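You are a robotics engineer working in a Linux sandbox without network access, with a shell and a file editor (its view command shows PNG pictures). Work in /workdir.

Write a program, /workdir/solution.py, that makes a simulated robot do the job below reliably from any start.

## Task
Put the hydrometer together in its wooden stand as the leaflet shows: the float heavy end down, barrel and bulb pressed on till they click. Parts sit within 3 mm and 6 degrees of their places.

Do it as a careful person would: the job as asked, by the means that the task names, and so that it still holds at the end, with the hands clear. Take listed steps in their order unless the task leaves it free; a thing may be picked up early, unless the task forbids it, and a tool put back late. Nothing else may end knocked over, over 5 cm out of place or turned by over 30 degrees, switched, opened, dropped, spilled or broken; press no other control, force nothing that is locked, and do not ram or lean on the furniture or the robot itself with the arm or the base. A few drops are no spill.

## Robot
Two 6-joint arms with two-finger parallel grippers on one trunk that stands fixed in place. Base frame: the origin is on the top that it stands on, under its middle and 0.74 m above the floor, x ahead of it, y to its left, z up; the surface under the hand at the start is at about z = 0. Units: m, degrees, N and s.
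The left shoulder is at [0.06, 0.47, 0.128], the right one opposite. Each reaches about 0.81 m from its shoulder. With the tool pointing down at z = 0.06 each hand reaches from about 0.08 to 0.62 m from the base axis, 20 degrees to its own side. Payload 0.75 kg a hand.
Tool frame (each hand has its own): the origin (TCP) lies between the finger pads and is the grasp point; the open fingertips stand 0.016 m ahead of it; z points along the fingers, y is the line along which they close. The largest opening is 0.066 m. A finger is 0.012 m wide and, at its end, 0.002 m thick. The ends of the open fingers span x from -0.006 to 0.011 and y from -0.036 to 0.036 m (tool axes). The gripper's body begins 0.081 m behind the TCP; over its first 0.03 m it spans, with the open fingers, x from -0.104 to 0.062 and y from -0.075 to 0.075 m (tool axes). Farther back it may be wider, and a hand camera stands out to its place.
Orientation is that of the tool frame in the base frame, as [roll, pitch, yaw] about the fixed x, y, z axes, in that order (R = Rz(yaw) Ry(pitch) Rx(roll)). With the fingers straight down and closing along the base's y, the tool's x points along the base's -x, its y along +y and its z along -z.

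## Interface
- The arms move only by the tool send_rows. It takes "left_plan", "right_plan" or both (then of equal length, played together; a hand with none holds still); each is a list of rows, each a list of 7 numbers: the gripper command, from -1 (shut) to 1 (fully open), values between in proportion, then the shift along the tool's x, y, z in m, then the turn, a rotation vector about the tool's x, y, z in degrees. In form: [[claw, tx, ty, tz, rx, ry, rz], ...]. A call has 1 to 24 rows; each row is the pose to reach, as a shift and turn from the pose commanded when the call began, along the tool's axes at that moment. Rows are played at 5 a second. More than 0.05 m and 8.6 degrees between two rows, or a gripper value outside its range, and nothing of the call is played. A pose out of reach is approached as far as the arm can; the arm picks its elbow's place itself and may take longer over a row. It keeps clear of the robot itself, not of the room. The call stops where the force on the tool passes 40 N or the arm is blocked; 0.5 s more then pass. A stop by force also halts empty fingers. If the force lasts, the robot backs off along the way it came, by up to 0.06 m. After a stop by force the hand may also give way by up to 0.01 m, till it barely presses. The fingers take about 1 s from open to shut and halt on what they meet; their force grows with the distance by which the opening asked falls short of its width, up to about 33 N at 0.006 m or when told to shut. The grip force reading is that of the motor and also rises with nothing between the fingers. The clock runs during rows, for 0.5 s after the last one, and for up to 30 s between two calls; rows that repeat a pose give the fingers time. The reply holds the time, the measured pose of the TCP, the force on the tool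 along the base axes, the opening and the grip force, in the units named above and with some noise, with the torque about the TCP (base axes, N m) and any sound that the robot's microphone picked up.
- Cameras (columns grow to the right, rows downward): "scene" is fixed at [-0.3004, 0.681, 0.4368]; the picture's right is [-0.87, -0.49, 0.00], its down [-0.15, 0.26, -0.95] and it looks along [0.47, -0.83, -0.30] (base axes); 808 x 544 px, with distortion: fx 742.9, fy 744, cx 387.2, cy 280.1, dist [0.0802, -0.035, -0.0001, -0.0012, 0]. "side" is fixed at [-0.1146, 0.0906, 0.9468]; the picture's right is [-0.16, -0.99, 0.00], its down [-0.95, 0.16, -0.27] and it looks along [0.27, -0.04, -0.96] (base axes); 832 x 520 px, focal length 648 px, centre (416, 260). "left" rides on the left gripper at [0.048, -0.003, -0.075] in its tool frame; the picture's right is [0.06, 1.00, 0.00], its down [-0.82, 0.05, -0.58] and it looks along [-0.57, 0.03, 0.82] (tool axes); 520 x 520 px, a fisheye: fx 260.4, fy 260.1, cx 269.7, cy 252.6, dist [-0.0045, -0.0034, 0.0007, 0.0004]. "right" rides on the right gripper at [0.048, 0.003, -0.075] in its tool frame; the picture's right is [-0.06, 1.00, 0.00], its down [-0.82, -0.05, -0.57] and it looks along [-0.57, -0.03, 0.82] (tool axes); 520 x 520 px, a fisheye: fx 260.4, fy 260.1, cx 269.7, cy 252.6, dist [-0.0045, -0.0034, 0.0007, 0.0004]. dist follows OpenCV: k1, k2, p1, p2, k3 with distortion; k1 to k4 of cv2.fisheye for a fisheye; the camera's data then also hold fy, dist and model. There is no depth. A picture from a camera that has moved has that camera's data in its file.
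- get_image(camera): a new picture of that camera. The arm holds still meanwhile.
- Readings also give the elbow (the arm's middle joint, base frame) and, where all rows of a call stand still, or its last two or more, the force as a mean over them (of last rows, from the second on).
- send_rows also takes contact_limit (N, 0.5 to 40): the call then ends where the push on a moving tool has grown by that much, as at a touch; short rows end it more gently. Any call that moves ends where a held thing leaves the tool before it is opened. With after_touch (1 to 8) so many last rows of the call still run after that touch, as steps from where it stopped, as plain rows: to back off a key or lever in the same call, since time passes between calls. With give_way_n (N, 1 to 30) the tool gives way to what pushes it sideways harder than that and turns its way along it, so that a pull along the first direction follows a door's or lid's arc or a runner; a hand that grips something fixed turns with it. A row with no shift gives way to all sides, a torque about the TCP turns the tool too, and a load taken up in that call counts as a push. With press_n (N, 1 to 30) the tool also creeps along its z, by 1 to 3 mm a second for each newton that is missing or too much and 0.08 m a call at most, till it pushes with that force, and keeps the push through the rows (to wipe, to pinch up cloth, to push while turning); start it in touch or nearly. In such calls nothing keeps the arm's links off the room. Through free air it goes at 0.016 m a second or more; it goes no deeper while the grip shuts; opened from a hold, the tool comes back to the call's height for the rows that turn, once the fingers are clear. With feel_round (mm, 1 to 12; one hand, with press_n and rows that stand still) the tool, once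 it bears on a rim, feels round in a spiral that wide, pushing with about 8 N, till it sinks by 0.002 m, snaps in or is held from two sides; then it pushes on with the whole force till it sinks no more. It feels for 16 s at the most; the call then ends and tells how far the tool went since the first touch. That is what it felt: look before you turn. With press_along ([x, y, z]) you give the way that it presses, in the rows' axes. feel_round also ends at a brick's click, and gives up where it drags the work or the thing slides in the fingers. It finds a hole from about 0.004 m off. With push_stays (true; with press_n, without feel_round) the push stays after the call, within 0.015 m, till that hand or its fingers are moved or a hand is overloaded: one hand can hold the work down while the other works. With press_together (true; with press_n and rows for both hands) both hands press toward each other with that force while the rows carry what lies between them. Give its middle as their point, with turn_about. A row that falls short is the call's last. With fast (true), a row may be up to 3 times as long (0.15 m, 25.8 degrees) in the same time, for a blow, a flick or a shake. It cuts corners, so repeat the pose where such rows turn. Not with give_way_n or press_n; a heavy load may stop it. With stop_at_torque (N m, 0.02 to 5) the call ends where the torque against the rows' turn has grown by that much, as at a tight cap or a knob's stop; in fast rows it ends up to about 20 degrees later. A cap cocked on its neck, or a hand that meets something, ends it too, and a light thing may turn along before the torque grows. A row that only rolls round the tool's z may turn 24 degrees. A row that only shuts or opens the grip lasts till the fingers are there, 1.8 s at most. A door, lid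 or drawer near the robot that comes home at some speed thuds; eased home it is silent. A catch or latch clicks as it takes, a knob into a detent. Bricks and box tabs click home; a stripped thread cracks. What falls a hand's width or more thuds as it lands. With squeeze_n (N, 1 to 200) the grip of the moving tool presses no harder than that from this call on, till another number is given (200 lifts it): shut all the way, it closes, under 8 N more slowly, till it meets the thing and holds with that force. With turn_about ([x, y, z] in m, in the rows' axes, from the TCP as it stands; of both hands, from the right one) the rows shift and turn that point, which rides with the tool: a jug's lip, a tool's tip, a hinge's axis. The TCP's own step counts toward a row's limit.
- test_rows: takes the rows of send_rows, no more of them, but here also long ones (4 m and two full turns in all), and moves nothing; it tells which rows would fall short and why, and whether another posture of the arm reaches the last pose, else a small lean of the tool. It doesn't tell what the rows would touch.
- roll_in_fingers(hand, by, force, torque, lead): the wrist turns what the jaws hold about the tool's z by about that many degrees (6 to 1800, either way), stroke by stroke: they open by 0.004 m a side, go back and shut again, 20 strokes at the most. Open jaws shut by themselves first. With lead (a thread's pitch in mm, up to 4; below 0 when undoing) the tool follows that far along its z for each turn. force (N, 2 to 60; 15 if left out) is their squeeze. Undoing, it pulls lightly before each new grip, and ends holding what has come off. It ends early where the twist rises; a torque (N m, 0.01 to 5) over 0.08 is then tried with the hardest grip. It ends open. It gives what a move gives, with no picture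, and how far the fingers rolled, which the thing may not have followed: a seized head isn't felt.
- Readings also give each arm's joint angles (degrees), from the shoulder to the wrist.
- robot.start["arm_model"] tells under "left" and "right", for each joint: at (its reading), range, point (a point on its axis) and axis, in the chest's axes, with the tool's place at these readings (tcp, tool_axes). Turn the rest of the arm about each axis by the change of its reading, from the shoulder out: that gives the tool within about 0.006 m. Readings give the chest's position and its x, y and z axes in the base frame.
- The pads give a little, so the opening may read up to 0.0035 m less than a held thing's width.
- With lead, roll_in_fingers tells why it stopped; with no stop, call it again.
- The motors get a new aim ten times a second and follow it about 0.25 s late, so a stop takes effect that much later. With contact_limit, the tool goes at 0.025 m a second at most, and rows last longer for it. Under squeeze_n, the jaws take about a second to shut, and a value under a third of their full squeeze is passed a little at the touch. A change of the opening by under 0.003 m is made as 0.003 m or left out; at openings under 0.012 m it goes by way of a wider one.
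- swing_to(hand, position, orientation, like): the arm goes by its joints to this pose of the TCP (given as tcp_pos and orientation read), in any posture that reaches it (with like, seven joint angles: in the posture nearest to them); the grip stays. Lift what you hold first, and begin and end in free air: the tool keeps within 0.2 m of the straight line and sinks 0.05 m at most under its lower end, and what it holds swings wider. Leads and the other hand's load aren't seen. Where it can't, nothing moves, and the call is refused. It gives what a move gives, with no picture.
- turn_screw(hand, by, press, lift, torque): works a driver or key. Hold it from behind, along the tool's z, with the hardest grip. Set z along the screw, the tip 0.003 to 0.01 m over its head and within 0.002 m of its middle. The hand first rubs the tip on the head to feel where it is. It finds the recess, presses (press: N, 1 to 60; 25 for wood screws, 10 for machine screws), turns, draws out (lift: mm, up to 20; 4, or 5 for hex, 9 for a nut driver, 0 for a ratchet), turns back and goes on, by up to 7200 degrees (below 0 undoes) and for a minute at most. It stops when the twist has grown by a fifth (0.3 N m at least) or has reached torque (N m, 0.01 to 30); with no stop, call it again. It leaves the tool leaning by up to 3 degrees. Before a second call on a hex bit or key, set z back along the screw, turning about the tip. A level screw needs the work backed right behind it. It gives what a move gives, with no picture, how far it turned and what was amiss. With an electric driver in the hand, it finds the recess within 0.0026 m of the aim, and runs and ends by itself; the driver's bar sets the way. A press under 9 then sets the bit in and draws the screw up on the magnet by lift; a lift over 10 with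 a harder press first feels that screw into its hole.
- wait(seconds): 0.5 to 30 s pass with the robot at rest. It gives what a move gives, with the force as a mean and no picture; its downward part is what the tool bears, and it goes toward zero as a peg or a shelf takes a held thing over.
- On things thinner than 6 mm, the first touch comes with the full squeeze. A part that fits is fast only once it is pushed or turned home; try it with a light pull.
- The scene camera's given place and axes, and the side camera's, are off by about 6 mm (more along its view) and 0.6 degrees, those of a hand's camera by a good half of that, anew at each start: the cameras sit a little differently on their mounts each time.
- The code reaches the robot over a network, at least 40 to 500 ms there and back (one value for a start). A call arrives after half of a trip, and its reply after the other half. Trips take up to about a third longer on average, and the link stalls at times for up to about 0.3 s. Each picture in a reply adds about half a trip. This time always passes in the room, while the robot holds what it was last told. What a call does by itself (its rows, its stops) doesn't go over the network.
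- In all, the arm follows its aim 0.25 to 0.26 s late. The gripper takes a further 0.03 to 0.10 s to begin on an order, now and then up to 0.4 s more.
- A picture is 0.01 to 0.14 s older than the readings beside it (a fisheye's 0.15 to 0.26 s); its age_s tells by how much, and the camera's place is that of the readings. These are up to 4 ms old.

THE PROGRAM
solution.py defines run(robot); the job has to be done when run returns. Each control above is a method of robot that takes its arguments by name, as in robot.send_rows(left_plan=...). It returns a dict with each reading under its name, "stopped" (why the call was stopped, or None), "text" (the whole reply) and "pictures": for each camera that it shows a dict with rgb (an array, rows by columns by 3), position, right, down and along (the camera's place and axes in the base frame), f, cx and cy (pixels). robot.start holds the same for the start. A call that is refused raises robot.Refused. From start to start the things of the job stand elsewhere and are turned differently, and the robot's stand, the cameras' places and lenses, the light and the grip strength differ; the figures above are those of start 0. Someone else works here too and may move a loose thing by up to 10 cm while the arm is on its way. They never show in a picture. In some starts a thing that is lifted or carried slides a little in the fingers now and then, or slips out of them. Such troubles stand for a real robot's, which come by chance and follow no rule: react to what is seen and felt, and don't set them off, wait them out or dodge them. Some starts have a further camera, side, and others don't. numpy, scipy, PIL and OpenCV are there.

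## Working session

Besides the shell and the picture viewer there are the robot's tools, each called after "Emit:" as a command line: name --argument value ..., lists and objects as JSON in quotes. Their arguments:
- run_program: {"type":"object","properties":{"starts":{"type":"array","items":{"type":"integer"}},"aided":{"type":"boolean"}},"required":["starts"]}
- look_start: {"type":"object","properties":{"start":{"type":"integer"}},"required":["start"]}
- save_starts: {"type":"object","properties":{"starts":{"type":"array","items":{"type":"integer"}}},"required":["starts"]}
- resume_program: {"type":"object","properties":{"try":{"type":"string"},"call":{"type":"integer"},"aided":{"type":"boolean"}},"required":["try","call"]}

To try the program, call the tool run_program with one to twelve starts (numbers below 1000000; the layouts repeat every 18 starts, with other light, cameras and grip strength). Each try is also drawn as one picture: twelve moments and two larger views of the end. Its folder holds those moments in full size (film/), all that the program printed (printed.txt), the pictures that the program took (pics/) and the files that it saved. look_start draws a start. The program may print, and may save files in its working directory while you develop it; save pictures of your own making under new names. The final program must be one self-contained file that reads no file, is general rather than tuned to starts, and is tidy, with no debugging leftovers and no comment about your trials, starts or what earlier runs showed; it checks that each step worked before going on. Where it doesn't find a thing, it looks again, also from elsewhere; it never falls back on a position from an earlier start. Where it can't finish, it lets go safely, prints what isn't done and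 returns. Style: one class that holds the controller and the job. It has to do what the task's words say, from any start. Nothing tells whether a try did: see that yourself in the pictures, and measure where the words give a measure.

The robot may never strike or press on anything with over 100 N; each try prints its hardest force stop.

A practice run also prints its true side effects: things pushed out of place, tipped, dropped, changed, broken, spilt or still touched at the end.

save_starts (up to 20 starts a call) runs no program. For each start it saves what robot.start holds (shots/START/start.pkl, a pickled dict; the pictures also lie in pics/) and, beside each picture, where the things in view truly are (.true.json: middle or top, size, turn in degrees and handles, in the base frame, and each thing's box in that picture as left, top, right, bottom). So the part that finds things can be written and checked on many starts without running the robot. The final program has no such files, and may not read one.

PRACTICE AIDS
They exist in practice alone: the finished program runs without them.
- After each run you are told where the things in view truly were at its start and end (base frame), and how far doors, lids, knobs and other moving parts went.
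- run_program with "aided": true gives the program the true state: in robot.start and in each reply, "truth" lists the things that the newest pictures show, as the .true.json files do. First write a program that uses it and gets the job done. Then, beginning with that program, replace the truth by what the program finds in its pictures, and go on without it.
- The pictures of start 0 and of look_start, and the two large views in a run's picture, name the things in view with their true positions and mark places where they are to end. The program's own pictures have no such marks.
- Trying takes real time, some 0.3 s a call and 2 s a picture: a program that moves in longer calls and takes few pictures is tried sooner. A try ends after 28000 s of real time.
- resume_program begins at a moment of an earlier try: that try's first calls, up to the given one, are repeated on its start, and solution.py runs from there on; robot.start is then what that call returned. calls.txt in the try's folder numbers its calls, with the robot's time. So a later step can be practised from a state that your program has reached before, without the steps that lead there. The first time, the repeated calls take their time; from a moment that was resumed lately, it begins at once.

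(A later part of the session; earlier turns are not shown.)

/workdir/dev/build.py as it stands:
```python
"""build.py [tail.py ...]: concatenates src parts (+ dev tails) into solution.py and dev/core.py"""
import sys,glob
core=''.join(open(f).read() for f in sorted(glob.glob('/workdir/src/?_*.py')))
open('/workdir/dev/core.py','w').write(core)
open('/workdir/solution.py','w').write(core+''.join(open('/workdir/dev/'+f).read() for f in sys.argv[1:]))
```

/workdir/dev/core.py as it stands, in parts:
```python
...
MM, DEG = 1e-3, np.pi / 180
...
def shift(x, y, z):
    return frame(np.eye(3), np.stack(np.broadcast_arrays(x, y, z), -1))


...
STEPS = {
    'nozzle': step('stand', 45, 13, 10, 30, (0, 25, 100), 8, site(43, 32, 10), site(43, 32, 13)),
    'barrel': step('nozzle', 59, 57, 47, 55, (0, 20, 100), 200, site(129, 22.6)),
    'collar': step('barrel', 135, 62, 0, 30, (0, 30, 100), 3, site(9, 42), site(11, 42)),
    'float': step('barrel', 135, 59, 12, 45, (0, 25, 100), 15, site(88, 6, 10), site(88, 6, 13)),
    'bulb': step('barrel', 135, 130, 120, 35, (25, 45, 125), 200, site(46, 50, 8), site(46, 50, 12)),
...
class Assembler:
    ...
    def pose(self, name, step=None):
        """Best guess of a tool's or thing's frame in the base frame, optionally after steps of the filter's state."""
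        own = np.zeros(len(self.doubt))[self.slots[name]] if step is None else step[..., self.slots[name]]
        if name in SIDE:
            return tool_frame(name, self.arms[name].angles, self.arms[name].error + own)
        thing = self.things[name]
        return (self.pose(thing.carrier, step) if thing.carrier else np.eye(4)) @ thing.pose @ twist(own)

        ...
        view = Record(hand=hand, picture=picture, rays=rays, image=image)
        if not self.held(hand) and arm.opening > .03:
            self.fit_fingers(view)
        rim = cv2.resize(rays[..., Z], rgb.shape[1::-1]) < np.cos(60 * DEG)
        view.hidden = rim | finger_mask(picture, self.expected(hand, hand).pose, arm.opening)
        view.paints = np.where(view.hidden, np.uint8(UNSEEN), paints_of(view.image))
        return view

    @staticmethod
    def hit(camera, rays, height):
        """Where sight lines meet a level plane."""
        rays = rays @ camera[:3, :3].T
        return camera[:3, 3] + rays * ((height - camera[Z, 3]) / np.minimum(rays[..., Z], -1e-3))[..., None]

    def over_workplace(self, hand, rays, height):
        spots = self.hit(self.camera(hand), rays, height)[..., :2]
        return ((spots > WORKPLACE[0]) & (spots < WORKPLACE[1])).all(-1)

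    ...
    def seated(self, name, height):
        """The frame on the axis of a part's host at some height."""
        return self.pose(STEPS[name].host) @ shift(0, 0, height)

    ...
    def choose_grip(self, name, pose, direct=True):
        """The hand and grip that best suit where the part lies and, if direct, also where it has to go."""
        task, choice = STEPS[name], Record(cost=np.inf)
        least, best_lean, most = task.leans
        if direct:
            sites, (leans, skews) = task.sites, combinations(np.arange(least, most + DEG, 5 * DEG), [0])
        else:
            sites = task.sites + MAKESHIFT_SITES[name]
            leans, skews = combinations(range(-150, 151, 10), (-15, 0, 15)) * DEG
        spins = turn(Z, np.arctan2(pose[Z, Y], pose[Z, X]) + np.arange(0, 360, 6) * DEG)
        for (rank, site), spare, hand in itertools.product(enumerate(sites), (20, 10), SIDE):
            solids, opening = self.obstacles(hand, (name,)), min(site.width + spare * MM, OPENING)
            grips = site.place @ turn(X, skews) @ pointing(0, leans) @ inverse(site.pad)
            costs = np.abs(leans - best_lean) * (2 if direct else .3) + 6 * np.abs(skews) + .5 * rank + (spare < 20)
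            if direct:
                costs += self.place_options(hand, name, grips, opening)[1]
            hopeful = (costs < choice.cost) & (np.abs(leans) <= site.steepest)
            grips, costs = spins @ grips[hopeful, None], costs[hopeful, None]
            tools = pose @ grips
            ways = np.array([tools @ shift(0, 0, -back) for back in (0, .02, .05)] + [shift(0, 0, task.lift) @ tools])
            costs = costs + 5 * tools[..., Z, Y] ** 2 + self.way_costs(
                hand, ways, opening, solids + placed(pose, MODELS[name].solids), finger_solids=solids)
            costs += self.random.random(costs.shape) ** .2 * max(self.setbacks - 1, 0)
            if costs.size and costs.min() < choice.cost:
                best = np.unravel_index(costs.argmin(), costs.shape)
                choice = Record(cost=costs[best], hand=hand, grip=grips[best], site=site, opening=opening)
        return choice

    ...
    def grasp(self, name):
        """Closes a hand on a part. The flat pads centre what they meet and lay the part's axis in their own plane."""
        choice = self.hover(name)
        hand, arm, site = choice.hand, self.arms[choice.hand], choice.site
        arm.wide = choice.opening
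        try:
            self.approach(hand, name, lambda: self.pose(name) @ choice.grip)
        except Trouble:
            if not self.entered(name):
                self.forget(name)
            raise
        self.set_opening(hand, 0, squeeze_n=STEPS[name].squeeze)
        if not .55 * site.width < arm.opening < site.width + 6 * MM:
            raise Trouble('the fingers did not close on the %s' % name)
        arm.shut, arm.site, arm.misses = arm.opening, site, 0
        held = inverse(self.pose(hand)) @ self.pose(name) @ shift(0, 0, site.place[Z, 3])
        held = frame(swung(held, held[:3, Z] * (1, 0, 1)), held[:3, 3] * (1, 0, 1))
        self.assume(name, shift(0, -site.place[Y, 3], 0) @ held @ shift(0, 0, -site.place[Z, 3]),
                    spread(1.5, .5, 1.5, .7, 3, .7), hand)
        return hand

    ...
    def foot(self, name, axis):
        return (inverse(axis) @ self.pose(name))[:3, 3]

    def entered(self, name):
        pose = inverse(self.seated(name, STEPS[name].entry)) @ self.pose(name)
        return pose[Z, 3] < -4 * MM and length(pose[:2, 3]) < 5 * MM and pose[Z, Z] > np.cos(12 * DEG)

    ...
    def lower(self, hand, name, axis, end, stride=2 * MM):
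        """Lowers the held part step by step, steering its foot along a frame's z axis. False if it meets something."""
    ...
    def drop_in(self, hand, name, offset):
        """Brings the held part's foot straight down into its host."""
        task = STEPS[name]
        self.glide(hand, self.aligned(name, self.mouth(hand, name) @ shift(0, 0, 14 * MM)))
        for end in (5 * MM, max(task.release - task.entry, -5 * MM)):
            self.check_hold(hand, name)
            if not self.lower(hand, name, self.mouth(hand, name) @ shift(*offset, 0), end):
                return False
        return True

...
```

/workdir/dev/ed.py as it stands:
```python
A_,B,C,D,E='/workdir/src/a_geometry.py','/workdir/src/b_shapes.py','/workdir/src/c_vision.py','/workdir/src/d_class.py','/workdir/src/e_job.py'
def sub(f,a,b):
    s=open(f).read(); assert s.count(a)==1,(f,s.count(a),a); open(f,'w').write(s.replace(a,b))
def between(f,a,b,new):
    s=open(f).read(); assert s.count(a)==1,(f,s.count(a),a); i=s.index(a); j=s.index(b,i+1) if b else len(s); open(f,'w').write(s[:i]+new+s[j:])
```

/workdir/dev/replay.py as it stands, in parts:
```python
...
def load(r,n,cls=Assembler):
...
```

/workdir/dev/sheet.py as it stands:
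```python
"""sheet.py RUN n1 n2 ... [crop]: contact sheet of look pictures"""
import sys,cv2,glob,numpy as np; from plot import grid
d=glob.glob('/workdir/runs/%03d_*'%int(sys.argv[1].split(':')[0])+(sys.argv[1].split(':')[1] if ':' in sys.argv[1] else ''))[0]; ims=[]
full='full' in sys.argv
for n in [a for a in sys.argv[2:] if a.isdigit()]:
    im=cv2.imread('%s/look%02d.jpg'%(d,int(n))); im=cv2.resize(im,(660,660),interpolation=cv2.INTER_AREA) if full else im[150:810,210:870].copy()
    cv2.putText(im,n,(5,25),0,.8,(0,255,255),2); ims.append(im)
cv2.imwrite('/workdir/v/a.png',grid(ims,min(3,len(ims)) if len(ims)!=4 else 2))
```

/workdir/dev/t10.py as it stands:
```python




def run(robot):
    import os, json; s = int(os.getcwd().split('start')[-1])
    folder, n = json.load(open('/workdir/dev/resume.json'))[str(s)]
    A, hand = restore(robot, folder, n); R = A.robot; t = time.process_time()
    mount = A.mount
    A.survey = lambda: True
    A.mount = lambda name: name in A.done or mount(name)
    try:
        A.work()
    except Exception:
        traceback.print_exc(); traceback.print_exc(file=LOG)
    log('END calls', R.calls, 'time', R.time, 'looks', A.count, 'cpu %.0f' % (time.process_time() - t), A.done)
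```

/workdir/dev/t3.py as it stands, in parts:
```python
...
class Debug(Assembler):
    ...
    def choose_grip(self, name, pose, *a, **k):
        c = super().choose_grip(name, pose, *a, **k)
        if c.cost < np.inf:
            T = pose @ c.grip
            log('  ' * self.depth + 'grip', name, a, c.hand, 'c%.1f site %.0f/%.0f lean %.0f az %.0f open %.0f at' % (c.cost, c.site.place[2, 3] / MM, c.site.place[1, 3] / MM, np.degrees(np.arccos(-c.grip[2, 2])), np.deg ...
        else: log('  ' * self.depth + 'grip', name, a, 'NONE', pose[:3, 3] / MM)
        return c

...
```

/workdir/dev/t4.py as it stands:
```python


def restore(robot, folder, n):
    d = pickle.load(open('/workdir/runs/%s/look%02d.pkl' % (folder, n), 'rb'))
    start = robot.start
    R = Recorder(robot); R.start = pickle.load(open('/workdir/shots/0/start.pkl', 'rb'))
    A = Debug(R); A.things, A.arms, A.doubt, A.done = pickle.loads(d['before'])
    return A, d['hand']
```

Emit:
run_program --starts '[211,212,213,214,215,216,217,218,219,220,221,222]'

```text
start 211: the program ran to its end; ended at 540 s after 323 calls; force stops 0; side effects: none; picture: runs/052_start211/film.png
truly, at the start (base frame, m): rubber nozzle middle [0.205, 0.164, 0.03], turned -171.0 degrees; yellow collar middle [0.264, -0.206, 0.013], turned -37.0 degrees; striped float middle [0.218, -0.151, 0.056], turned -90.0 degrees; clear barrel middle [0.062, 0.277, 0.076], turned -58.0 degrees; red rubber bulb middle [0.116, -0.174, 0.023], turned -126.0 degrees; leaflet middle [0.444, 0.143, 0.133], turned -107.0 degrees; long drying rack middle [0.218, -0.236, 0.02], turned -90.0 degrees; drying rack middle [0.086, 0.239, 0.025], turned -58.0 degrees
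truly, at the end (base frame, m): rubber nozzle middle [0.181, 0.019, 0.04], turned -145.0 degrees; yellow collar middle [0.18, 0.019, 0.064], turned 90.0 degrees; striped float middle [0.18, 0.021, 0.117], turned -148.0 degrees; clear barrel middle [0.181, 0.019, 0.125], turned 38.0 degrees; red rubber bulb middle [0.18, 0.019, 0.213], turned -87.0 degrees; long drying rack middle [0.218, -0.236, 0.02], turned -89.0 degrees; leaflet middle [0.444, 0.143, 0.133], turned -107.0 degrees; drying rack middle [0.086, 0.239, 0.025], turned -58.0 degrees
Trouble: the collar is not seen in the fingers
The hydrometer is assembled.

start 212: the program ran to its end; ended at 544 s after 295 calls; force stops 0; side effects: none; picture: runs/052_start212/film.png
truly, at the start (base frame, m): rubber nozzle middle [0.092, 0.082, 0.03], turned 123.0 degrees; yellow collar middle [0.142, -0.331, 0.007], turned -76.0 degrees; striped float middle [0.254, -0.173, 0.056], turned -93.0 degrees; clear barrel middle [0.199, 0.314, 0.076], turned -75.0 degrees; red rubber bulb middle [0.103, -0.096, 0.023], turned -168.0 degrees; leaflet middle [0.442, 0.051, 0.133], turned -98.0 degrees; long drying rack middle [0.25, -0.258, 0.02], turned -93.0 degrees; drying rack middle [0.211, 0.271, 0.025], turned -75.0 degrees
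truly, at the end (base frame, m): rubber nozzle middle [0.18, 0.02, 0.04], turned -55.0 degrees; yellow collar middle [0.18, 0.021, 0.064], turned -150.0 degrees; striped float middle [0.181, 0.021, 0.117], turned -58.0 degrees; clear barrel middle [0.18, 0.02, 0.125], turned 3.0 degrees; red rubber bulb middle [0.18, 0.02, 0.213], turned -84.0 degrees; drying rack middle [0.211, 0.271, 0.025], turned -75.0 degrees; long drying rack middle [0.25, -0.258, 0.02], turned -93.0 degrees
The hydrometer is assembled.

start 213: the program ran to its end; ended at 859 s after 542 calls; force stops 0; side effects: none; picture: runs/052_start213/film.png
truly, at the start (base frame, m): rubber nozzle middle [0.061, -0.075, 0.03], turned -43.0 degrees; yellow collar middle [0.254, -0.187, 0.007], turned -48.0 degrees; striped float middle [0.16, -0.135, 0.056], turned -90.0 degrees; clear barrel middle [0.184, 0.319, 0.076], turned -121.0 degrees; red rubber bulb middle [0.009, -0.22, 0.023], turned 126.0 degrees; leaflet middle [0.441, -0.073, 0.133], turned -101.0 degrees; long drying rack middle [0.16, -0.22, 0.02], turned -90.0 degrees; drying rack middle [0.161, 0.28, 0.025], turned -121.0 degrees
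truly, at the end (base frame, m): rubber nozzle middle [0.18, 0.02, 0.04], turned -102.0 degrees; yellow collar middle [0.18, 0.019, 0.064], turned 150.0 degrees; striped float middle [0.179, 0.02, 0.117], turned -113.0 degrees; clear barrel middle [0.18, 0.02, 0.125], turned -43.0 degrees; red rubber bulb middle [0.18, 0.02, 0.213], turned 17.0 degrees; drying rack middle [0.161, 0.28, 0.025], turned -121.0 degrees; long drying rack middle [0.16, -0.22, 0.02], turned -90.0 degrees; leaflet middle [0.441, -0.073, 0.133], turned -101.0 degrees
Trouble: the collar is not seen in its place
Trouble: the collar is not seen in its place
Trouble: the collar is not seen in its place
Trouble: the collar is not seen in its place
Trouble: the collar is not seen in its place
Trouble: the collar is not seen in its place
Trouble: the collar is not seen in its place
Trouble: the collar is not seen in its place
The hydrometer is assembled.

start 214: the program ran to its end; ended at 512 s after 292 calls; force stops 0; side effects: none; picture: runs/052_start214/film.png
truly, at the start (base frame, m): rubber nozzle middle [0.12, 0.237, 0.03], turned 112.0 degrees; yellow collar middle [0.277, -0.358, 0.014], turned -124.0 degrees; striped float middle [0.287, -0.241, 0.056], turned -116.0 degrees; clear barrel middle [0.207, 0.167, 0.076], turned -91.0 degrees; red rubber bulb middle [0.052, -0.189, 0.023], turned 43.0 degrees; leaflet middle [0.483, 0.004, 0.133], turned -80.0 degrees; drying rack middle [0.206, 0.122, 0.025], turned -91.0 degrees; long drying rack middle [0.249, -0.317, 0.02], turned -116.0 degrees
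truly, at the end (base frame, m): rubber nozzle middle [0.181, -0.079, 0.04], turned 98.0 degrees; yellow collar middle [0.181, -0.079, 0.064], turned -30.0 degrees; striped float middle [0.18, -0.081, 0.117], turned 167.0 degrees; clear barrel middle [0.18, -0.08, 0.125], turned -96.0 degrees; red rubber bulb middle [0.18, -0.08, 0.213], turned -65.0 degrees; long drying rack middle [0.248, -0.318, 0.02], turned -117.0 degrees; drying rack middle [0.205, 0.122, 0.025], turned -91.0 degrees
The hydrometer is assembled.

start 215: the program ran to its end; ended at 662 s after 355 calls; force stops 0; side effects: none; picture: runs/052_start215/film.png
truly, at the start (base frame, m): rubber nozzle middle [0.225, 0.146, 0.03], turned 129.0 degrees; yellow collar middle [-0.002, -0.168, 0.007], turned 160.0 degrees; striped float middle [0.178, -0.165, 0.056], turned -77.0 degrees; clear barrel middle [0.031, 0.274, 0.076], turned -58.0 degrees; red rubber bulb middle [0.104, 0.002, 0.023], turned 136.0 degrees; leaflet middle [0.455, 0.089, 0.133], turned -70.0 degrees; long drying rack middle [0.197, -0.248, 0.02], turned -77.0 degrees; drying rack middle [0.055, 0.236, 0.025], turned -58.0 degrees
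truly, at the end (base frame, m): rubber nozzle middle [0.18, 0.02, 0.04], turned 110.0 degrees; yellow collar middle [0.18, 0.021, 0.064], turned 90.0 degrees; striped float middle [0.181, 0.018, 0.117], turned -98.0 degrees; clear barrel middle [0.18, 0.02, 0.125], turned 42.0 degrees; red rubber bulb middle [0.18, 0.02, 0.213], turned -22.0 degrees; long drying rack middle [0.197, -0.248, 0.02], turned -77.0 degrees; leaflet middle [0.455, 0.089, 0.133], turned -70.0 degrees; drying rack middle [0.055, 0.236, 0.025], turned -58.0 degrees
The hydrometer is assembled.

start 216: the program ran to its end; ended at 549 s after 332 calls; force stops 0; side effects: none; picture: runs/052_start216/film.png
truly, at the start (base frame, m): rubber nozzle middle [0.102, 0.014, 0.03], turned 128.0 degrees; yellow collar middle [0.048, -0.17, 0.007], turned 114.0 degrees; striped float middle [0.16, -0.135, 0.056], turned -90.0 degrees; clear barrel middle [0.229, 0.239, 0.076], turned -126.0 degrees; red rubber bulb middle [0.261, -0.094, 0.023], turned 74.0 degrees; leaflet middle [0.456, -0.037, 0.133], turned -103.0 degrees; long drying rack middle [0.16, -0.22, 0.02], turned -90.0 degrees; drying rack middle [0.203, 0.203, 0.025], turned -126.0 degrees
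truly, at the end (base frame, m): rubber nozzle middle [0.18, 0.02, 0.04], turned -170.0 degrees; yellow collar middle [0.18, 0.02, 0.064], turned 89.0 degrees; striped float middle [0.18, 0.019, 0.117], turned -100.0 degrees; clear barrel middle [0.18, 0.02, 0.125], turned -54.0 degrees; red rubber bulb middle [0.18, 0.019, 0.213], turned -8.0 degrees; drying rack middle [0.203, 0.203, 0.025], turned -126.0 degrees; long drying rack middle [0.16, -0.22, 0.02], turned -90.0 degrees
The hydrometer is assembled.

start 217: the program ran to its end; ended at 511 s after 312 calls; force stops 0; side effects: none; picture: runs/052_start217/film.png
truly, at the start (base frame, m): rubber nozzle middle [0.25, -0.071, 0.03], turned -109.0 degrees; yellow collar middle [0.152, -0.044, 0.013], turned 2.0 degrees; striped float middle [0.16, -0.135, 0.056], turned -90.0 degrees; clear barrel middle [0.186, 0.289, 0.076], turned -88.0 degrees; red rubber bulb middle [0.042, -0.167, 0.023], turned -165.0 degrees; leaflet middle [0.468, -0.068, 0.133], turned -87.0 degrees; long drying rack middle [0.16, -0.22, 0.02], turned -90.0 degrees; drying rack middle [0.187, 0.244, 0.025], turned -88.0 degrees
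truly, at the end (base frame, m): rubber nozzle middle [0.18, 0.02, 0.04], turned -99.0 degrees; yellow collar middle [0.18, 0.02, 0.064], turned -89.0 degrees; striped float middle [0.18, 0.019, 0.117], turned -100.0 degrees; clear barrel middle [0.181, 0.02, 0.125], turned -27.0 degrees; red rubber bulb middle [0.181, 0.02, 0.213], turned 34.0 degrees; drying rack middle [0.187, 0.244, 0.025], turned -88.0 degrees; long drying rack middle [0.16, -0.22, 0.02], turned -90.0 degrees; leaflet middle [0.468, -0.068, 0.133], turned -87.0 degrees
The hydrometer is assembled.

start 218: the program ran to its end; ended at 551 s after 311 calls; force stops 0; side effects: none; picture: runs/052_start218/film.png
truly, at the start (base frame, m): rubber nozzle middle [0.217, 0.019, 0.03], turned 17.0 degrees; yellow collar middle [0.115, 0.038, 0.015], turned -49.0 degrees; striped float middle [0.119, 0.158, 0.056], turned 122.0 degrees; clear barrel middle [0.037, -0.259, 0.076], turned 101.0 degrees; red rubber bulb middle [0.273, 0.152, 0.023], turned 13.0 degrees; long drying rack middle [0.075, 0.231, 0.02], turned 122.0 degrees; drying rack middle [0.028, -0.215, 0.025], turned 101.0 degrees
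truly, at the end (base frame, m): rubber nozzle middle [0.12, -0.02, 0.04], turned 20.0 degrees; yellow collar middle [0.12, -0.02, 0.064], turned -28.0 degrees; striped float middle [0.12, -0.019, 0.117], turned 108.0 degrees; clear barrel middle [0.12, -0.02, 0.125], turned 15.0 degrees; red rubber bulb middle [0.12, -0.02, 0.213], turned 35.0 degrees; long drying rack middle [0.075, 0.231, 0.02], turned 122.0 degrees
Trouble: the right arm was held up
The hydrometer is assembled.

start 219: the program ran to its end; ended at 622 s after 312 calls; force stops 0; side effects: none; picture: runs/052_start219/film.png
truly, at the start (base frame, m): rubber nozzle middle [0.251, -0.324, 0.03], turned -127.0 degrees; yellow collar middle [0.219, 0.345, 0.013], turned -135.0 degrees; striped float middle [0.169, 0.139, 0.056], turned 70.0 degrees; clear barrel middle [0.189, -0.225, 0.076], turned 121.0 degrees; red rubber bulb middle [0.041, 0.13, 0.023], turned 11.0 degrees; long drying rack middle [0.198, 0.219, 0.02], turned 70.0 degrees; drying rack middle [0.166, -0.186, 0.025], turned 121.0 degrees
truly, at the end (base frame, m): rubber nozzle middle [0.119, -0.02, 0.04], turned -119.0 degrees; yellow collar middle [0.119, -0.019, 0.064], turned -28.0 degrees; striped float middle [0.119, -0.02, 0.117], turned 96.0 degrees; clear barrel middle [0.119, -0.02, 0.125], turned 110.0 degrees; red rubber bulb middle [0.119, -0.02, 0.213], turned 60.0 degrees; long drying rack middle [0.198, 0.219, 0.02], turned 70.0 degrees; drying rack middle [0.166, -0.187, 0.025], turned 121.0 degrees
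The hydrometer is assembled.

start 220: the program ran to its end; ended at 516 s after 288 calls; force stops 0; side effects: none; picture: runs/052_start220/film.png
truly, at the start (base frame, m): rubber nozzle middle [0.152, 0.068, 0.038], turned -90.0 degrees; yellow collar middle [0.093, -0.289, 0.007], turned -43.0 degrees; striped float middle [0.232, -0.132, 0.056], turned -96.0 degrees; clear barrel middle [0.13, 0.236, 0.076], turned -107.0 degrees; red rubber bulb middle [0.045, -0.118, 0.023], turned 155.0 degrees; leaflet middle [0.485, 0.054, 0.133], turned -90.0 degrees; long drying rack middle [0.223, -0.217, 0.02], turned -96.0 degrees; drying rack middle [0.117, 0.193, 0.025], turned -107.0 degrees
truly, at the end (base frame, m): rubber nozzle middle [0.181, 0.021, 0.04], turned -113.0 degrees; yellow collar middle [0.181, 0.021, 0.064], turned -150.0 degrees; striped float middle [0.182, 0.021, 0.117], turned -91.0 degrees; clear barrel middle [0.181, 0.021, 0.125], turned -127.0 degrees; red rubber bulb middle [0.181, 0.021, 0.213], turned -28.0 degrees; long drying rack middle [0.223, -0.217, 0.02], turned -96.0 degrees; drying rack middle [0.117, 0.193, 0.025], turned -107.0 degrees
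The hydrometer is assembled.

start 221: the program ran to its end; ended at 505 s after 291 calls; force stops 0; side effects: none; picture: runs/052_start221/film.png
truly, at the start (base frame, m): rubber nozzle middle [0.098, 0.117, 0.03], turned 85.0 degrees; yellow collar middle [0.068, -0.188, 0.007], turned 35.0 degrees; striped float middle [0.187, -0.188, 0.056], turned -62.0 degrees; clear barrel middle [0.041, 0.287, 0.076], turned -60.0 degrees; red rubber bulb middle [0.318, -0.125, 0.023], turned 136.0 degrees; leaflet middle [0.489, -0.06, 0.133], turned -83.0 degrees; long drying rack middle [0.228, -0.263, 0.02], turned -62.0 degrees; drying rack middle [0.063, 0.248, 0.025], turned -60.0 degrees
truly, at the end (base frame, m): rubber nozzle middle [0.181, 0.02, 0.04], turned 122.0 degrees; yellow collar middle [0.181, 0.02, 0.064], turned -28.0 degrees; striped float middle [0.18, 0.02, 0.117], turned -59.0 degrees; clear barrel middle [0.181, 0.02, 0.125], turned 17.0 degrees; red rubber bulb middle [0.18, 0.02, 0.213], turned -113.0 degrees; long drying rack middle [0.227, -0.263, 0.02], turned -62.0 degrees; drying rack middle [0.063, 0.248, 0.025], turned -60.0 degrees
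The hydrometer is assembled.

start 222: the program ran to its end; ended at 481 s after 285 calls; force stops 0; side effects: none; picture: runs/052_start222/film.png
truly, at the start (base frame, m): rubber nozzle middle [0.221, 0.086, 0.03], turned 79.0 degrees; yellow collar middle [0.035, -0.123, 0.007], turned 165.0 degrees; striped float middle [0.172, -0.224, 0.056], turned -75.0 degrees; clear barrel middle [0.085, 0.261, 0.076], turned -90.0 degrees; red rubber bulb middle [0.062, -0.234, 0.023], turned 111.0 degrees; leaflet middle [0.426, -0.051, 0.133], turned -100.0 degrees; long drying rack middle [0.194, -0.306, 0.02], turned -75.0 degrees; drying rack middle [0.085, 0.216, 0.025], turned -90.0 degrees
truly, at the end (base frame, m): rubber nozzle middle [0.13, -0.03, 0.04], turned 68.0 degrees; yellow collar middle [0.13, -0.03, 0.064], turned 90.0 degrees; striped float middle [0.129, -0.03, 0.117], turned -76.0 degrees; clear barrel middle [0.13, -0.03, 0.125], turned -51.0 degrees; red rubber bulb middle [0.129, -0.03, 0.213], turned -31.0 degrees; long drying rack middle [0.193, -0.306, 0.02], turned -75.0 degrees; drying rack middle [0.085, 0.216, 0.025], turned -90.0 degrees; leaflet middle [0.426, -0.051, 0.133], turned -100.0 degrees
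The hydrometer is assembled.
```

```bash
cd /workdir/runs; grep -n "> pick collar" -A62 052_start213/log.txt | grep -v "\. foot" | cut -c1-170 | head -90; echo ......; grep -n -B10 -A8 "TROUBLE" 052_start211/log.txt | cut -c1-170; echo ......; grep -n -B8 -A8 "TROUBLE" 052_start218/log.txt | cut -c1-190
```

```text
56:> pick collar c108 t184
57-  grip collar () right c2.8 site 11/0 lean 30 az -95 open 62 at [ 261.  -191.1    1. ]
58-  L25 c113 r lr+ col+0.77/4
59-  L26 c115 r lr+ col+0.72/1
60-  L27 c119 r lr+ col+0.74/0
61-  L28 c125 r lr+ col+0.93/3
62-> insert right collar c125 t213
63-  > enter right collar c125 t213
64-    L29 c130 r sta+ sr+ noz+0.99/0 bar+0.92/0 col+0.76/1
65-    L30 c132 r sta+ sr+ noz+0.99/0 bar+0.91/0 col+0.75/0
67-    L31 c140 r sta+ sr+ noz+0.99/0 bar+0.93/0 col+0.73/2
71-  > slide_down right collar c143 t240
72-    L32 c149 r sta+ sr+ noz+0.99/0 bar+0.92/0 col+0.72/0
73-  > confirm right collar c167 t270
74-    L33 c168 r sta+ sr+ bar+0.77/1 col-0.25/0
75-    L34 c171 r sta+ lr+ sr+ bar+0.82/0 col-0.38/2 flo+0.84/0 bul+0.93/1
76-    L35 c174 r sta+ lr+ sr+ bar+0.82/1 col-0.23/1
77-    L36 c176 r sta+ lr+ sr+ bar+0.83/1 col-0.26/1 flo+0.88/0
78-    TROUBLE the collar is not seen in its place c176
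79-> recover  c176 t280
80:> pick collar c178 t283
81-  grip collar () left c0.5 site 9/0 lean 30 az 172 open 62 at [189.3  17.8 119.9]
82-  L37 c184 l sta+ lr+ sr+ noz+0.96/0 bar+0.76/0 col+0.75/5 flo+0.87/0 bul+0.93/0
83-  grip collar () right c0.6 site 9/0 lean 30 az 144 open 62 at [189.8  16.8 124.4]
84-  L38 c190 r sta+ lr+ sr+ noz+0.99/0 bar+0.94/0 col+0.88/2 bul+0.87/0
85-  L39 c192 r sta+ lr+ sr+ noz+0.97/0 bar+0.95/0 col+0.72/2 bul+0.94/0
86-  L40 c197 r sta+ sr+ noz+0.97/0 bar+0.94/0 col+0.69/1
87-  L41 c200 r sta+ sr+ noz+0.92/0 bar+0.95/2 col+0.66/0
88-> insert right collar c200 t330
89-  > slide_down right collar c200 t330
90-  > confirm right collar c205 t337
91-    L42 c206 r sta+ lr+ sr+ bar+0.91/0 col-0.30/1 bul+0.89/0
92-    L43 c209 r sta+ lr+ sr+ bar+0.85/0 col-0.35/2 flo+0.85/0 bul+0.95/0
93-    L44 c212 r sta+ lr+ sr+ bar+0.88/0 col-0.38/7
94-    L45 c214 r sta+ lr+ sr+ bar+0.91/0 col-0.27/1 flo+0.88/0
95-    TROUBLE the collar is not seen in its place c214
96-> recover  c214 t347
97:> pick collar c216 t351
98-  grip collar () left c1.2 site 9/0 lean 30 az 177 open 62 at [190.3  17.2 117.1]
99-  L46 c222 l sta+ lr+ sr+ noz+0.97/0 bar+0.88/0 col+0.71/0 flo+0.88/0 bul+0.93/0
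100-  L47 c224 l sta+ lr+ sr+ noz+0.94/0 bar+0.92/1 col+0.54/0 flo+0.88/0 bul+0.93/0
101-  L48 c227 l sta+ lr+ sr+ noz+0.94/0 bar+0.91/0 col+0.81/1 flo+0.88/0 bul+0.94/0
102-  L49 c230 l sta+ lr+ sr+ noz+0.94/0 bar+0.93/11 col+0.56/0 flo+0.88/0 bul+0.93/0
103-> insert left collar c230 t380
104-  > slide_down left collar c230 t380
105-  > confirm left collar c235 t387
106-    L50 c236 l sta+ lr+ sr+ bar+0.87/0 col-0.25/1 flo+0.86/0 bul+0.95/0
107-    L51 c239 l sta+ lr+ sr+ bar+0.84/0 col-0.36/3 flo+0.81/0 bul+0.94/0
108-    L52 c242 l sta+ lr+ sr+ bar+0.86/1 col-0.15/2 bul+0.90/0
109-    L53 c244 l sta+ lr+ sr+ bar+0.86/0 col-0.33/2 flo+0.86/0
110-    TROUBLE the collar is not seen in its place c244
111-> recover  c244 t399
112:> pick collar c246 t403
113-  grip collar () left c1.6 site 9/0 lean 30 az 162 open 62 at [190.4  17.8 120.1]
114-  L54 c249 l sta+ lr+ sr+ noz+0.94/1 bar+0.89/0 col+0.78/0 flo+0.86/0 bul+0.96/0
115-  L55 c251 l sta+ lr+ sr+ noz+0.97/0 bar+0.93/1 col+0.67/0 flo+0.97/0 bul+0.95/0
116-  L56 c254 l sta+ lr+ sr+ noz+0.93/0 bar+0.93/1 col+0.69/0 bul+0.94/0
117-  L57 c257 l sta+ lr+ sr+ noz+0.90/0 bar+0.93/1 col+0.61/1 bul+0.96/0
118-> insert left collar c257 t418
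119-  > slide_down left collar c257 t418
120-  > confirm left collar c262 t424
121-    L58 c263 l sta+ lr+ sr+ bar+0.89/0 col-0.33/2 flo+0.87/0 bul+0.94/0
122-    L59 c266 l sta+ lr+ sr+ bar+0.86/1 col-0.35/2 flo+0.82/0 bul+0.95/0
123-    L60 c269 l sta+ lr+ sr+ bar+0.87/1 col-0.15/2 bul+0.93/0
124-    L61 c271 l sta+ lr+ sr+ bar+0.84/1 col-0.29/1 flo+0.84/0
125-    TROUBLE the collar is not seen in its place c271
126-> recover  c271 t436
127:> pick collar c273 t440
128-  grip collar () right c2.1 site 9/0 lean 40 az 125 open 62 at [190.8  18.  119.4]
129-  L62 c279 r sta+ sr+ noz+0.92/0 bar+0.93/0 col+0.82/0
130-  L63 c281 r sta+ sr- noz+0.98/0 bar+0.93/0 col+0.78/0
131-  L64 c284 r sta+ noz+0.97/0 bar+0.93/0 col+0.74/0
132-  L65 c287 r sta+ sr+ noz+0.96/1 bar+0.93/1 col+0.65/1
133-> insert right collar c287 t467
134-  > slide_down right collar c287 t467
135-  > confirm right collar c289 t471
136-    L66 c290 r sta+ sr+ bar+0.92/1 col-0.31/1
137-    L67 c294 r sta+ lr+ sr+ bar+0.91/0 col-0.34/3 flo+0.87/0 bul+0.97/0
138-    L68 c297 r sta+ lr+ sr+ bar+0.88/1 col-0.30/2
139-    L69 c299 r sta+ lr+ sr+ bar+0.90/1 col-0.26/1 flo+0.88/0
140-    TROUBLE the collar is not seen in its place c299
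141-> recover  c299 t483
142:> pick collar c301 t486
143-  grip collar () left c2.2 site 9/0 lean 30 az -172 open 62 at [189.6  16.3 118.5]
144-  L70 c307 l sta+ lr+ sr+ noz+0.94/0 bar+0.91/0 col+0.73/0 flo+0.88/0 bul+0.94/0
145-  L71 c309 l sta+ lr+ sr+ noz+0.96/0 bar+0.94/1 col+0.59/1 flo+0.88/0 bul+0.96/0
146-  L72 c312 l sta+ lr+ sr+ noz+0.97/0 bar+0.91/0 col+0.73/0 flo+0.88/0 bul+0.97/0
147-  L73 c315 l sta+ lr+ sr+ noz+0.94/0 bar+0.93/3 col+0.56/0 flo+0.88/0 bul+0.96/0
148-> insert left collar c315 t515
149-  > slide_down left collar c315 t515
......
61-  grip collar () right c3.2 site 11/0 lean 40 az 176 open 62 at [ 262.1 -211.6    3.9]
62-  L25 c115 r lr+ col+0.79/0 flo-0.11/0 bul+0.84/1
63-  grip collar () right c2.2 site 11/0 lean 30 az -56 open 62 at [ 255.8 -211.1    6.3]
64-  L26 c121 r lr+ col+0.59/4
65-  L27 c123 r lr+ col+0.55/0
66-  L28 c126 r lr+ col+0.61/2
67-  L29 c130 r lr+ col+0.76/1
68-> insert right collar c130 t234
69-  > enter right collar c130 t234
70-    L30 c135 r sta+ sr+ noz+0.96/0 bar+0.83/1 col-0.31/2
71:    TROUBLE the collar is not seen in the fingers c135
72-> recover  c135 t246
73-> insert right collar c137 t249
74-  > enter right collar c137 t249
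75-    L31 c139 r sta+ sr- noz+0.98/0 bar+0.80/0 col+0.62/4
76-    L32 c141 r sta+ noz+0.97/0 bar+0.81/0 col+0.61/0
77-    L33 c147 r sta+ noz+0.97/0 bar+0.80/0 col+0.62/0
78-    . foot collar [ 0.2 -0.2  2.9] F 4.0
79-    . foot collar [-0.5  0.1  2.2] F 2.6
......
28-  > confirm right nozzle c68 t146
29-    L16 c69 r sta+ lr+ sr+ noz+0.92/1 col+0.86/0
30-> pick barrel c69 t146
31-  grip barrel () right c2.0 site 129/0 lean 40 az -161 open 43 at [  19.  -262.5    6.6]
32-  L17 c72 r sr+ bar+0.93/1
33-  L18 c74 r sr+ bar+0.92/2
34-  L19 c78 r sr+ bar+0.92/4
35-  !! call 81 t 165.8 stopped in row 12 (right hand): the held thing left the tool; the commanded pose is now the measured one []
36:  TROUBLE the right arm was held up c81
37-> recover  c81 t166
38-> pick barrel c84 t171
39-  > find barrel c84 t171
40-    L20 c87 r sr+ bar+0.87/4
41-  grip barrel () right c1.9 site 129/0 lean 40 az -163 open 43 at [  17.9 -263.4    7.5]
42-  L21 c90 r sr+ bar+0.90/3
43-  L22 c92 r sr+ bar+0.94/1
44-  L23 c95 r sr+ bar+0.93/1
```

```bash
cd /workdir/dev; python sheet.py 52:213 31 32 33 34 38 41; grep -n "foot collar" ../runs/052_start213/log.txt | head; sed -n 149,230p ../runs/052_start213/log.txt | grep -v "^ *L" | cut -c1-150
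```

```text
66:    . foot collar [ 0.1 -0.2  2.8] F 2.8
68:    . foot collar [ 0.2 -0.6 -3.3] F 2.8
69:    . foot collar [-0.3  0.1 -4.1] F 2.7
70:    . foot collar [-0.4  0.1 -6.2] F 0.1
  > slide_down left collar c315 t515
  > confirm left collar c317 t519
    TROUBLE the collar is not seen in its place c326
> recover  c326 t531
> pick collar c328 t535
  grip collar () right c2.5 site 11/0 lean 40 az 147 open 62 at [190.6  17.3 118.1]
> insert right collar c344 t564
  > slide_down right collar c344 t564
  > confirm right collar c346 t568
    TROUBLE the collar is not seen in its place c354
> recover  c354 t577
> pick collar c356 t581
  grip collar () right c3.0 site 9/0 lean 25 az -178 open 62 at [189.5  15.8 118.4]
> insert right collar c367 t594
  > slide_down right collar c367 t594
  > confirm right collar c369 t598
    TROUBLE the collar is not seen in its place c378
> recover  c378 t608
> pick collar c380 t612
  grip collar () right c3.3 site 9/0 lean 60 az 164 open 62 at [190.   16.3 118.2]
> insert right collar c393 t629
  > slide_down right collar c393 t629
  > confirm right collar c395 t633
> square_collar  c396 t633
  collar miss -21.9 
  > pinch collar c399 t637
  collar miss 0.2 
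> pick float c417 t676
  grip float () right c0.3 site 88/0 lean 25 az 150 open 26 at [ 168.  -137.8    9. ]
> insert right float c432 t708
  > enter right float c432 t708
    . foot float [-0.4 -0.6  0.5] F 6.5
    . foot float [-0.4 -0.4 -0.4] F 6.6
    . foot float [ 0.2  1.  -3.6] F 6.7
    . foot float [ 0.8 -0.  -5.9] F 5.4
  > plumb right float c448 t725
    . foot float [-1.4  0.1 53.6] F 2.0
    . foot float [-0.7 -0.9 50.6] F 2.7
    . foot float [ 0.   1.3 53.7] F 0.3
    . foot float [-0.5  0.  51.6] F 2.0
    . foot float [-0.2 -0.5 47.8] F 2.9
    . foot float [-0.7 -0.5 51.7] F 3.4
    . foot float [-1.1 -0.1 51.9] F 2.6
```

View /workdir/v/a.png

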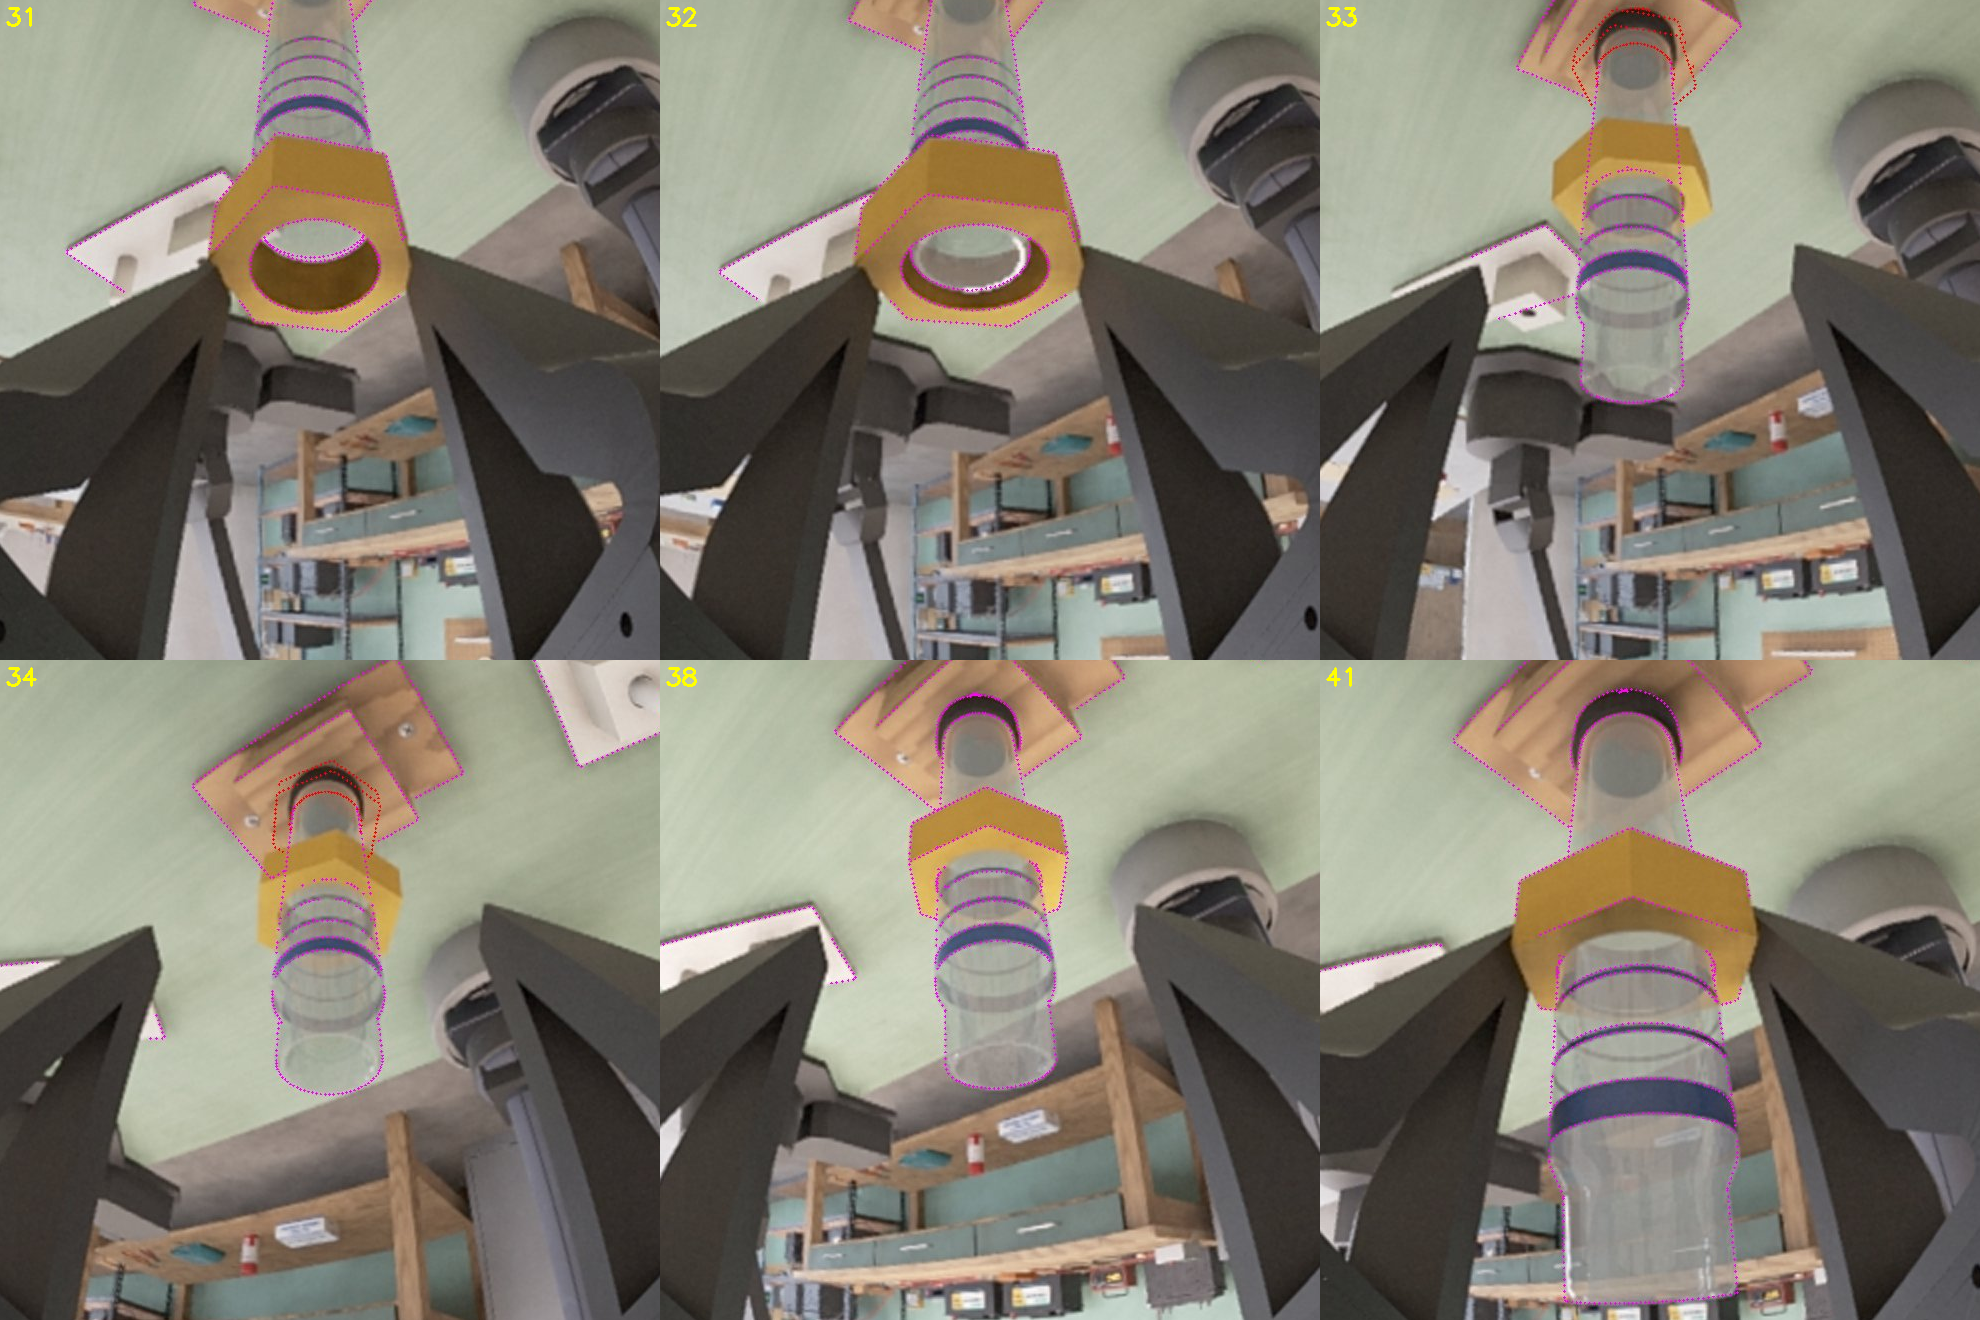

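```bash
cd /workdir/dev; python - <<'EOF'
from ed import *
sub(E, '''    @staticmethod
    def tightness(gaps, rooms):''', '''    def release_height(self, name):
        """The height on its host at which a part is let go. A collar that has stuck there is taken right down."""
        task = STEPS[name]
        stuck = name == 'collar' and self.entered(name) and self.foot(name, self.seated(name, task.release))[Z] < .01
        return task.seat + 3 * MM if stuck else task.release

    @staticmethod
    def tightness(gaps, rooms):''')
sub(E, '''        task, choice = STEPS[name], Record(cost=np.inf)
        least, best_lean, most = task.leans
''', '''        task, choice, release = STEPS[name], Record(cost=np.inf), self.release_height(name)
        rise = -self.foot(name, self.seated(name, release))[Z] if release < task.release else task.lift
        least, best_lean, most = task.leans
''')
sub(E, "[shift(0, 0, task.lift) @ tools])", "[shift(0, 0, rise) @ tools])")
sub(E, "site=site, opening=opening)", "site=site, opening=opening, release=release)")
sub(E, "        arm.shut, arm.site, arm.misses = arm.opening, site, 0\n", "        arm.shut, arm.site, arm.release, arm.misses = arm.opening, site, choice.release, 0\n")
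sub(E, '''        task = STEPS[name]
        for _ in range(4):
            self.lower(hand, name, self.seated(name, 0), task.release, 5 * MM)
            height = self.foot(name, self.seated(name, 0))[Z]
            if height < task.release + 5 * MM:
''', '''        release = self.arms[hand].release
        for _ in range(4):
            self.lower(hand, name, self.seated(name, 0), release, 5 * MM)
            height = self.foot(name, self.seated(name, 0))[Z]
            if height < release + 5 * MM:
''')
EOF
awk 'length>120' ../src/*.py
echo '{"213": ["052_start213", 37]}' > resume.json; python build.py t3.py t4.py t10.py; cat > g1.py <<'EOF'
from replay import *
for n in (37,46,62):
    A,d=load('52:213',n)
    c=A.choose_grip('collar',A.pose('collar')); T=A.pose('collar')@c.grip
    print(n,c.cost,c.hand,c.release,'lean',np.degrees(np.arccos(-c.grip[2,2])),np.degrees(np.arctan2(T[1,2],T[0,2])))
EOF
python g1.py
```

```text
                choice = Record(cost=costs[best], hand=hand, grip=grips[best], site=site, opening=opening, release=release)
37 1.437979391112374 left 0.003 lean 54.99999999999999 -96.37027792274407
46 1.3767118794748623 left 0.003 lean 50.0 -97.56442479347538
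62 1.4208206110131032 left 0.003 lean 50.0 -95.19856890100178
```

```bash
cd /workdir/dev; python - <<'EOF'
from ed import *
sub(E, """                choice = Record(cost=costs[best], hand=hand, grip=grips[best], site=site, opening=opening, release=release)
""", """                choice = Record(cost=costs[best], hand=hand, grip=grips[best], site=site, opening=opening,
                                release=release)
""")
EOF
awk 'length>120' ../src/*.py; python build.py t3.py t4.py t10.py
```

```text
(no output)
```

Emit:
resume_program --try "052_start213" --call 183 --aided true

```text
start 213: the program ran to its end; ended at 617 s after 224 calls; force stops 0; side effects: none; picture: runs/053_start213/film.png
truly, at the start (base frame, m): rubber nozzle middle [0.061, -0.075, 0.03], turned -43.0 degrees; yellow collar middle [0.254, -0.187, 0.007], turned -48.0 degrees; striped float middle [0.16, -0.135, 0.056], turned -90.0 degrees; clear barrel middle [0.184, 0.319, 0.076], turned -121.0 degrees; red rubber bulb middle [0.009, -0.22, 0.023], turned 126.0 degrees; leaflet middle [0.441, -0.073, 0.133], turned -101.0 degrees; long drying rack middle [0.16, -0.22, 0.02], turned -90.0 degrees; drying rack middle [0.161, 0.28, 0.025], turned -121.0 degrees
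truly, at the end (base frame, m): rubber nozzle middle [0.18, 0.019, 0.04], turned -104.0 degrees; yellow collar middle [0.18, 0.019, 0.064], turned 152.0 degrees; striped float middle [0.18, 0.02, 0.117], turned -104.0 degrees; clear barrel middle [0.18, 0.019, 0.125], turned -45.0 degrees; red rubber bulb middle [0.181, 0.019, 0.213], turned 13.0 degrees; drying rack middle [0.161, 0.28, 0.025], turned -121.0 degrees; long drying rack middle [0.16, -0.22, 0.02], turned -90.0 degrees; leaflet middle [0.441, -0.073, 0.133], turned -101.0 degrees
The hydrometer is assembled.
```

```bash
cd /workdir; sed -n 1,32p runs/053_start213/log.txt | cut -c1-170
cp -r src backups/src_run053
```

```text
> pick collar c0 t0
  grip collar () left c1.4 site 9/0 lean 55 az -96 open 62 at [189.3  17.8 119.9]
  L1 c5 l sta+ lr+ noz+0.99/0 bar+0.90/0 col+0.81/4 bul+0.87/0
  grip collar () left c1.3 site 9/0 lean 50 az -99 open 62 at [189.8  17.5 125.3]
  L2 c8 l sta+ lr+ noz+0.97/0 bar+0.92/1 col+0.78/1 bul+0.85/0
  L3 c10 l sta+ lr+ noz+0.99/0 bar+0.93/0 col+0.78/1 bul+0.84/0
  L4 c13 l sta+ lr+ noz+0.99/0 bar+0.92/1 col+0.74/1 bul+0.87/0
  L5 c16 l sta+ lr+ noz+0.97/1 bar+0.93/1 col+0.64/1 bul+0.88/0 err [-0.3 -0.7  0.2] tilt 8.2/9.0 htilt 0.3/0.0
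> insert left collar c16 t325
  > slide_down left collar c16 t325
  > confirm left collar c34 t348
    L6 c35 l sta+ noz+0.92/2 bar+0.93/2 col+0.69/1 flo-0.05/0 bul+0.96/0
> square_collar  c35 t348
  L7 c40 l sta+ lr+ sr+ bar+0.87/1 col+0.78/0 flo+0.86/0
  collar miss -20.5 true -22
  > pinch collar c40 t358
    L8 c46 l sta+ noz+0.95/1 bar+0.93/0 col+0.72/0 flo-0.07/0 bul+0.89/0
    L9 c49 l sta+ noz+0.94/1 bar+0.90/2 col+0.88/1 flo-0.00/0 bul+0.90/0
  L10 c57 l sta+ lr+ sr+ bar+0.90/1 col+0.86/0 flo+0.86/0
  collar miss -1.3 true -2
> pick float c57 t387
  grip float () right c0.3 site 88/0 lean 25 az 149 open 26 at [ 167.6 -137.8    9.2]
  L11 c63 r sta+ lr+ col+0.93/0 flo+0.88/0 bul+0.97/1
  L12 c65 r sta+ lr+ col+0.94/0 flo+0.88/0 bul+0.97/0
  L13 c68 r sta+ lr+ flo+0.87/1 bul+0.93/0
  L14 c72 r sta+ lr+ col+0.95/1 flo+0.81/0 bul+0.96/0 err [-1.6 -0.6  0.6] tilt 0.8/0.0 htilt 1.6/1.0
> insert right float c72 t418
  > enter right float c72 t418
    L15 c75 r sta+ sr+ bar+0.84/0 col+0.83/0 flo+0.86/0 err [-0.4 -0.7  0.6] tilt 1.6/1.0 htilt 1.6/1.0
    L16 c77 r sta+ sr+ bar+0.85/0 col+0.84/0 flo+0.87/0 err [ 0.6 -1.1  0.2] tilt 1.5/1.0 htilt 1.7/1.0
    L17 c82 r sta+ sr+ bar+0.87/0 col+0.80/0 flo+0.84/0 err [ 0.3 -0.4  0.4] tilt 1.5/1.0 htilt 1.7/1.0
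    . foot float [-0.2  0.4  0.1] F 6.5
```

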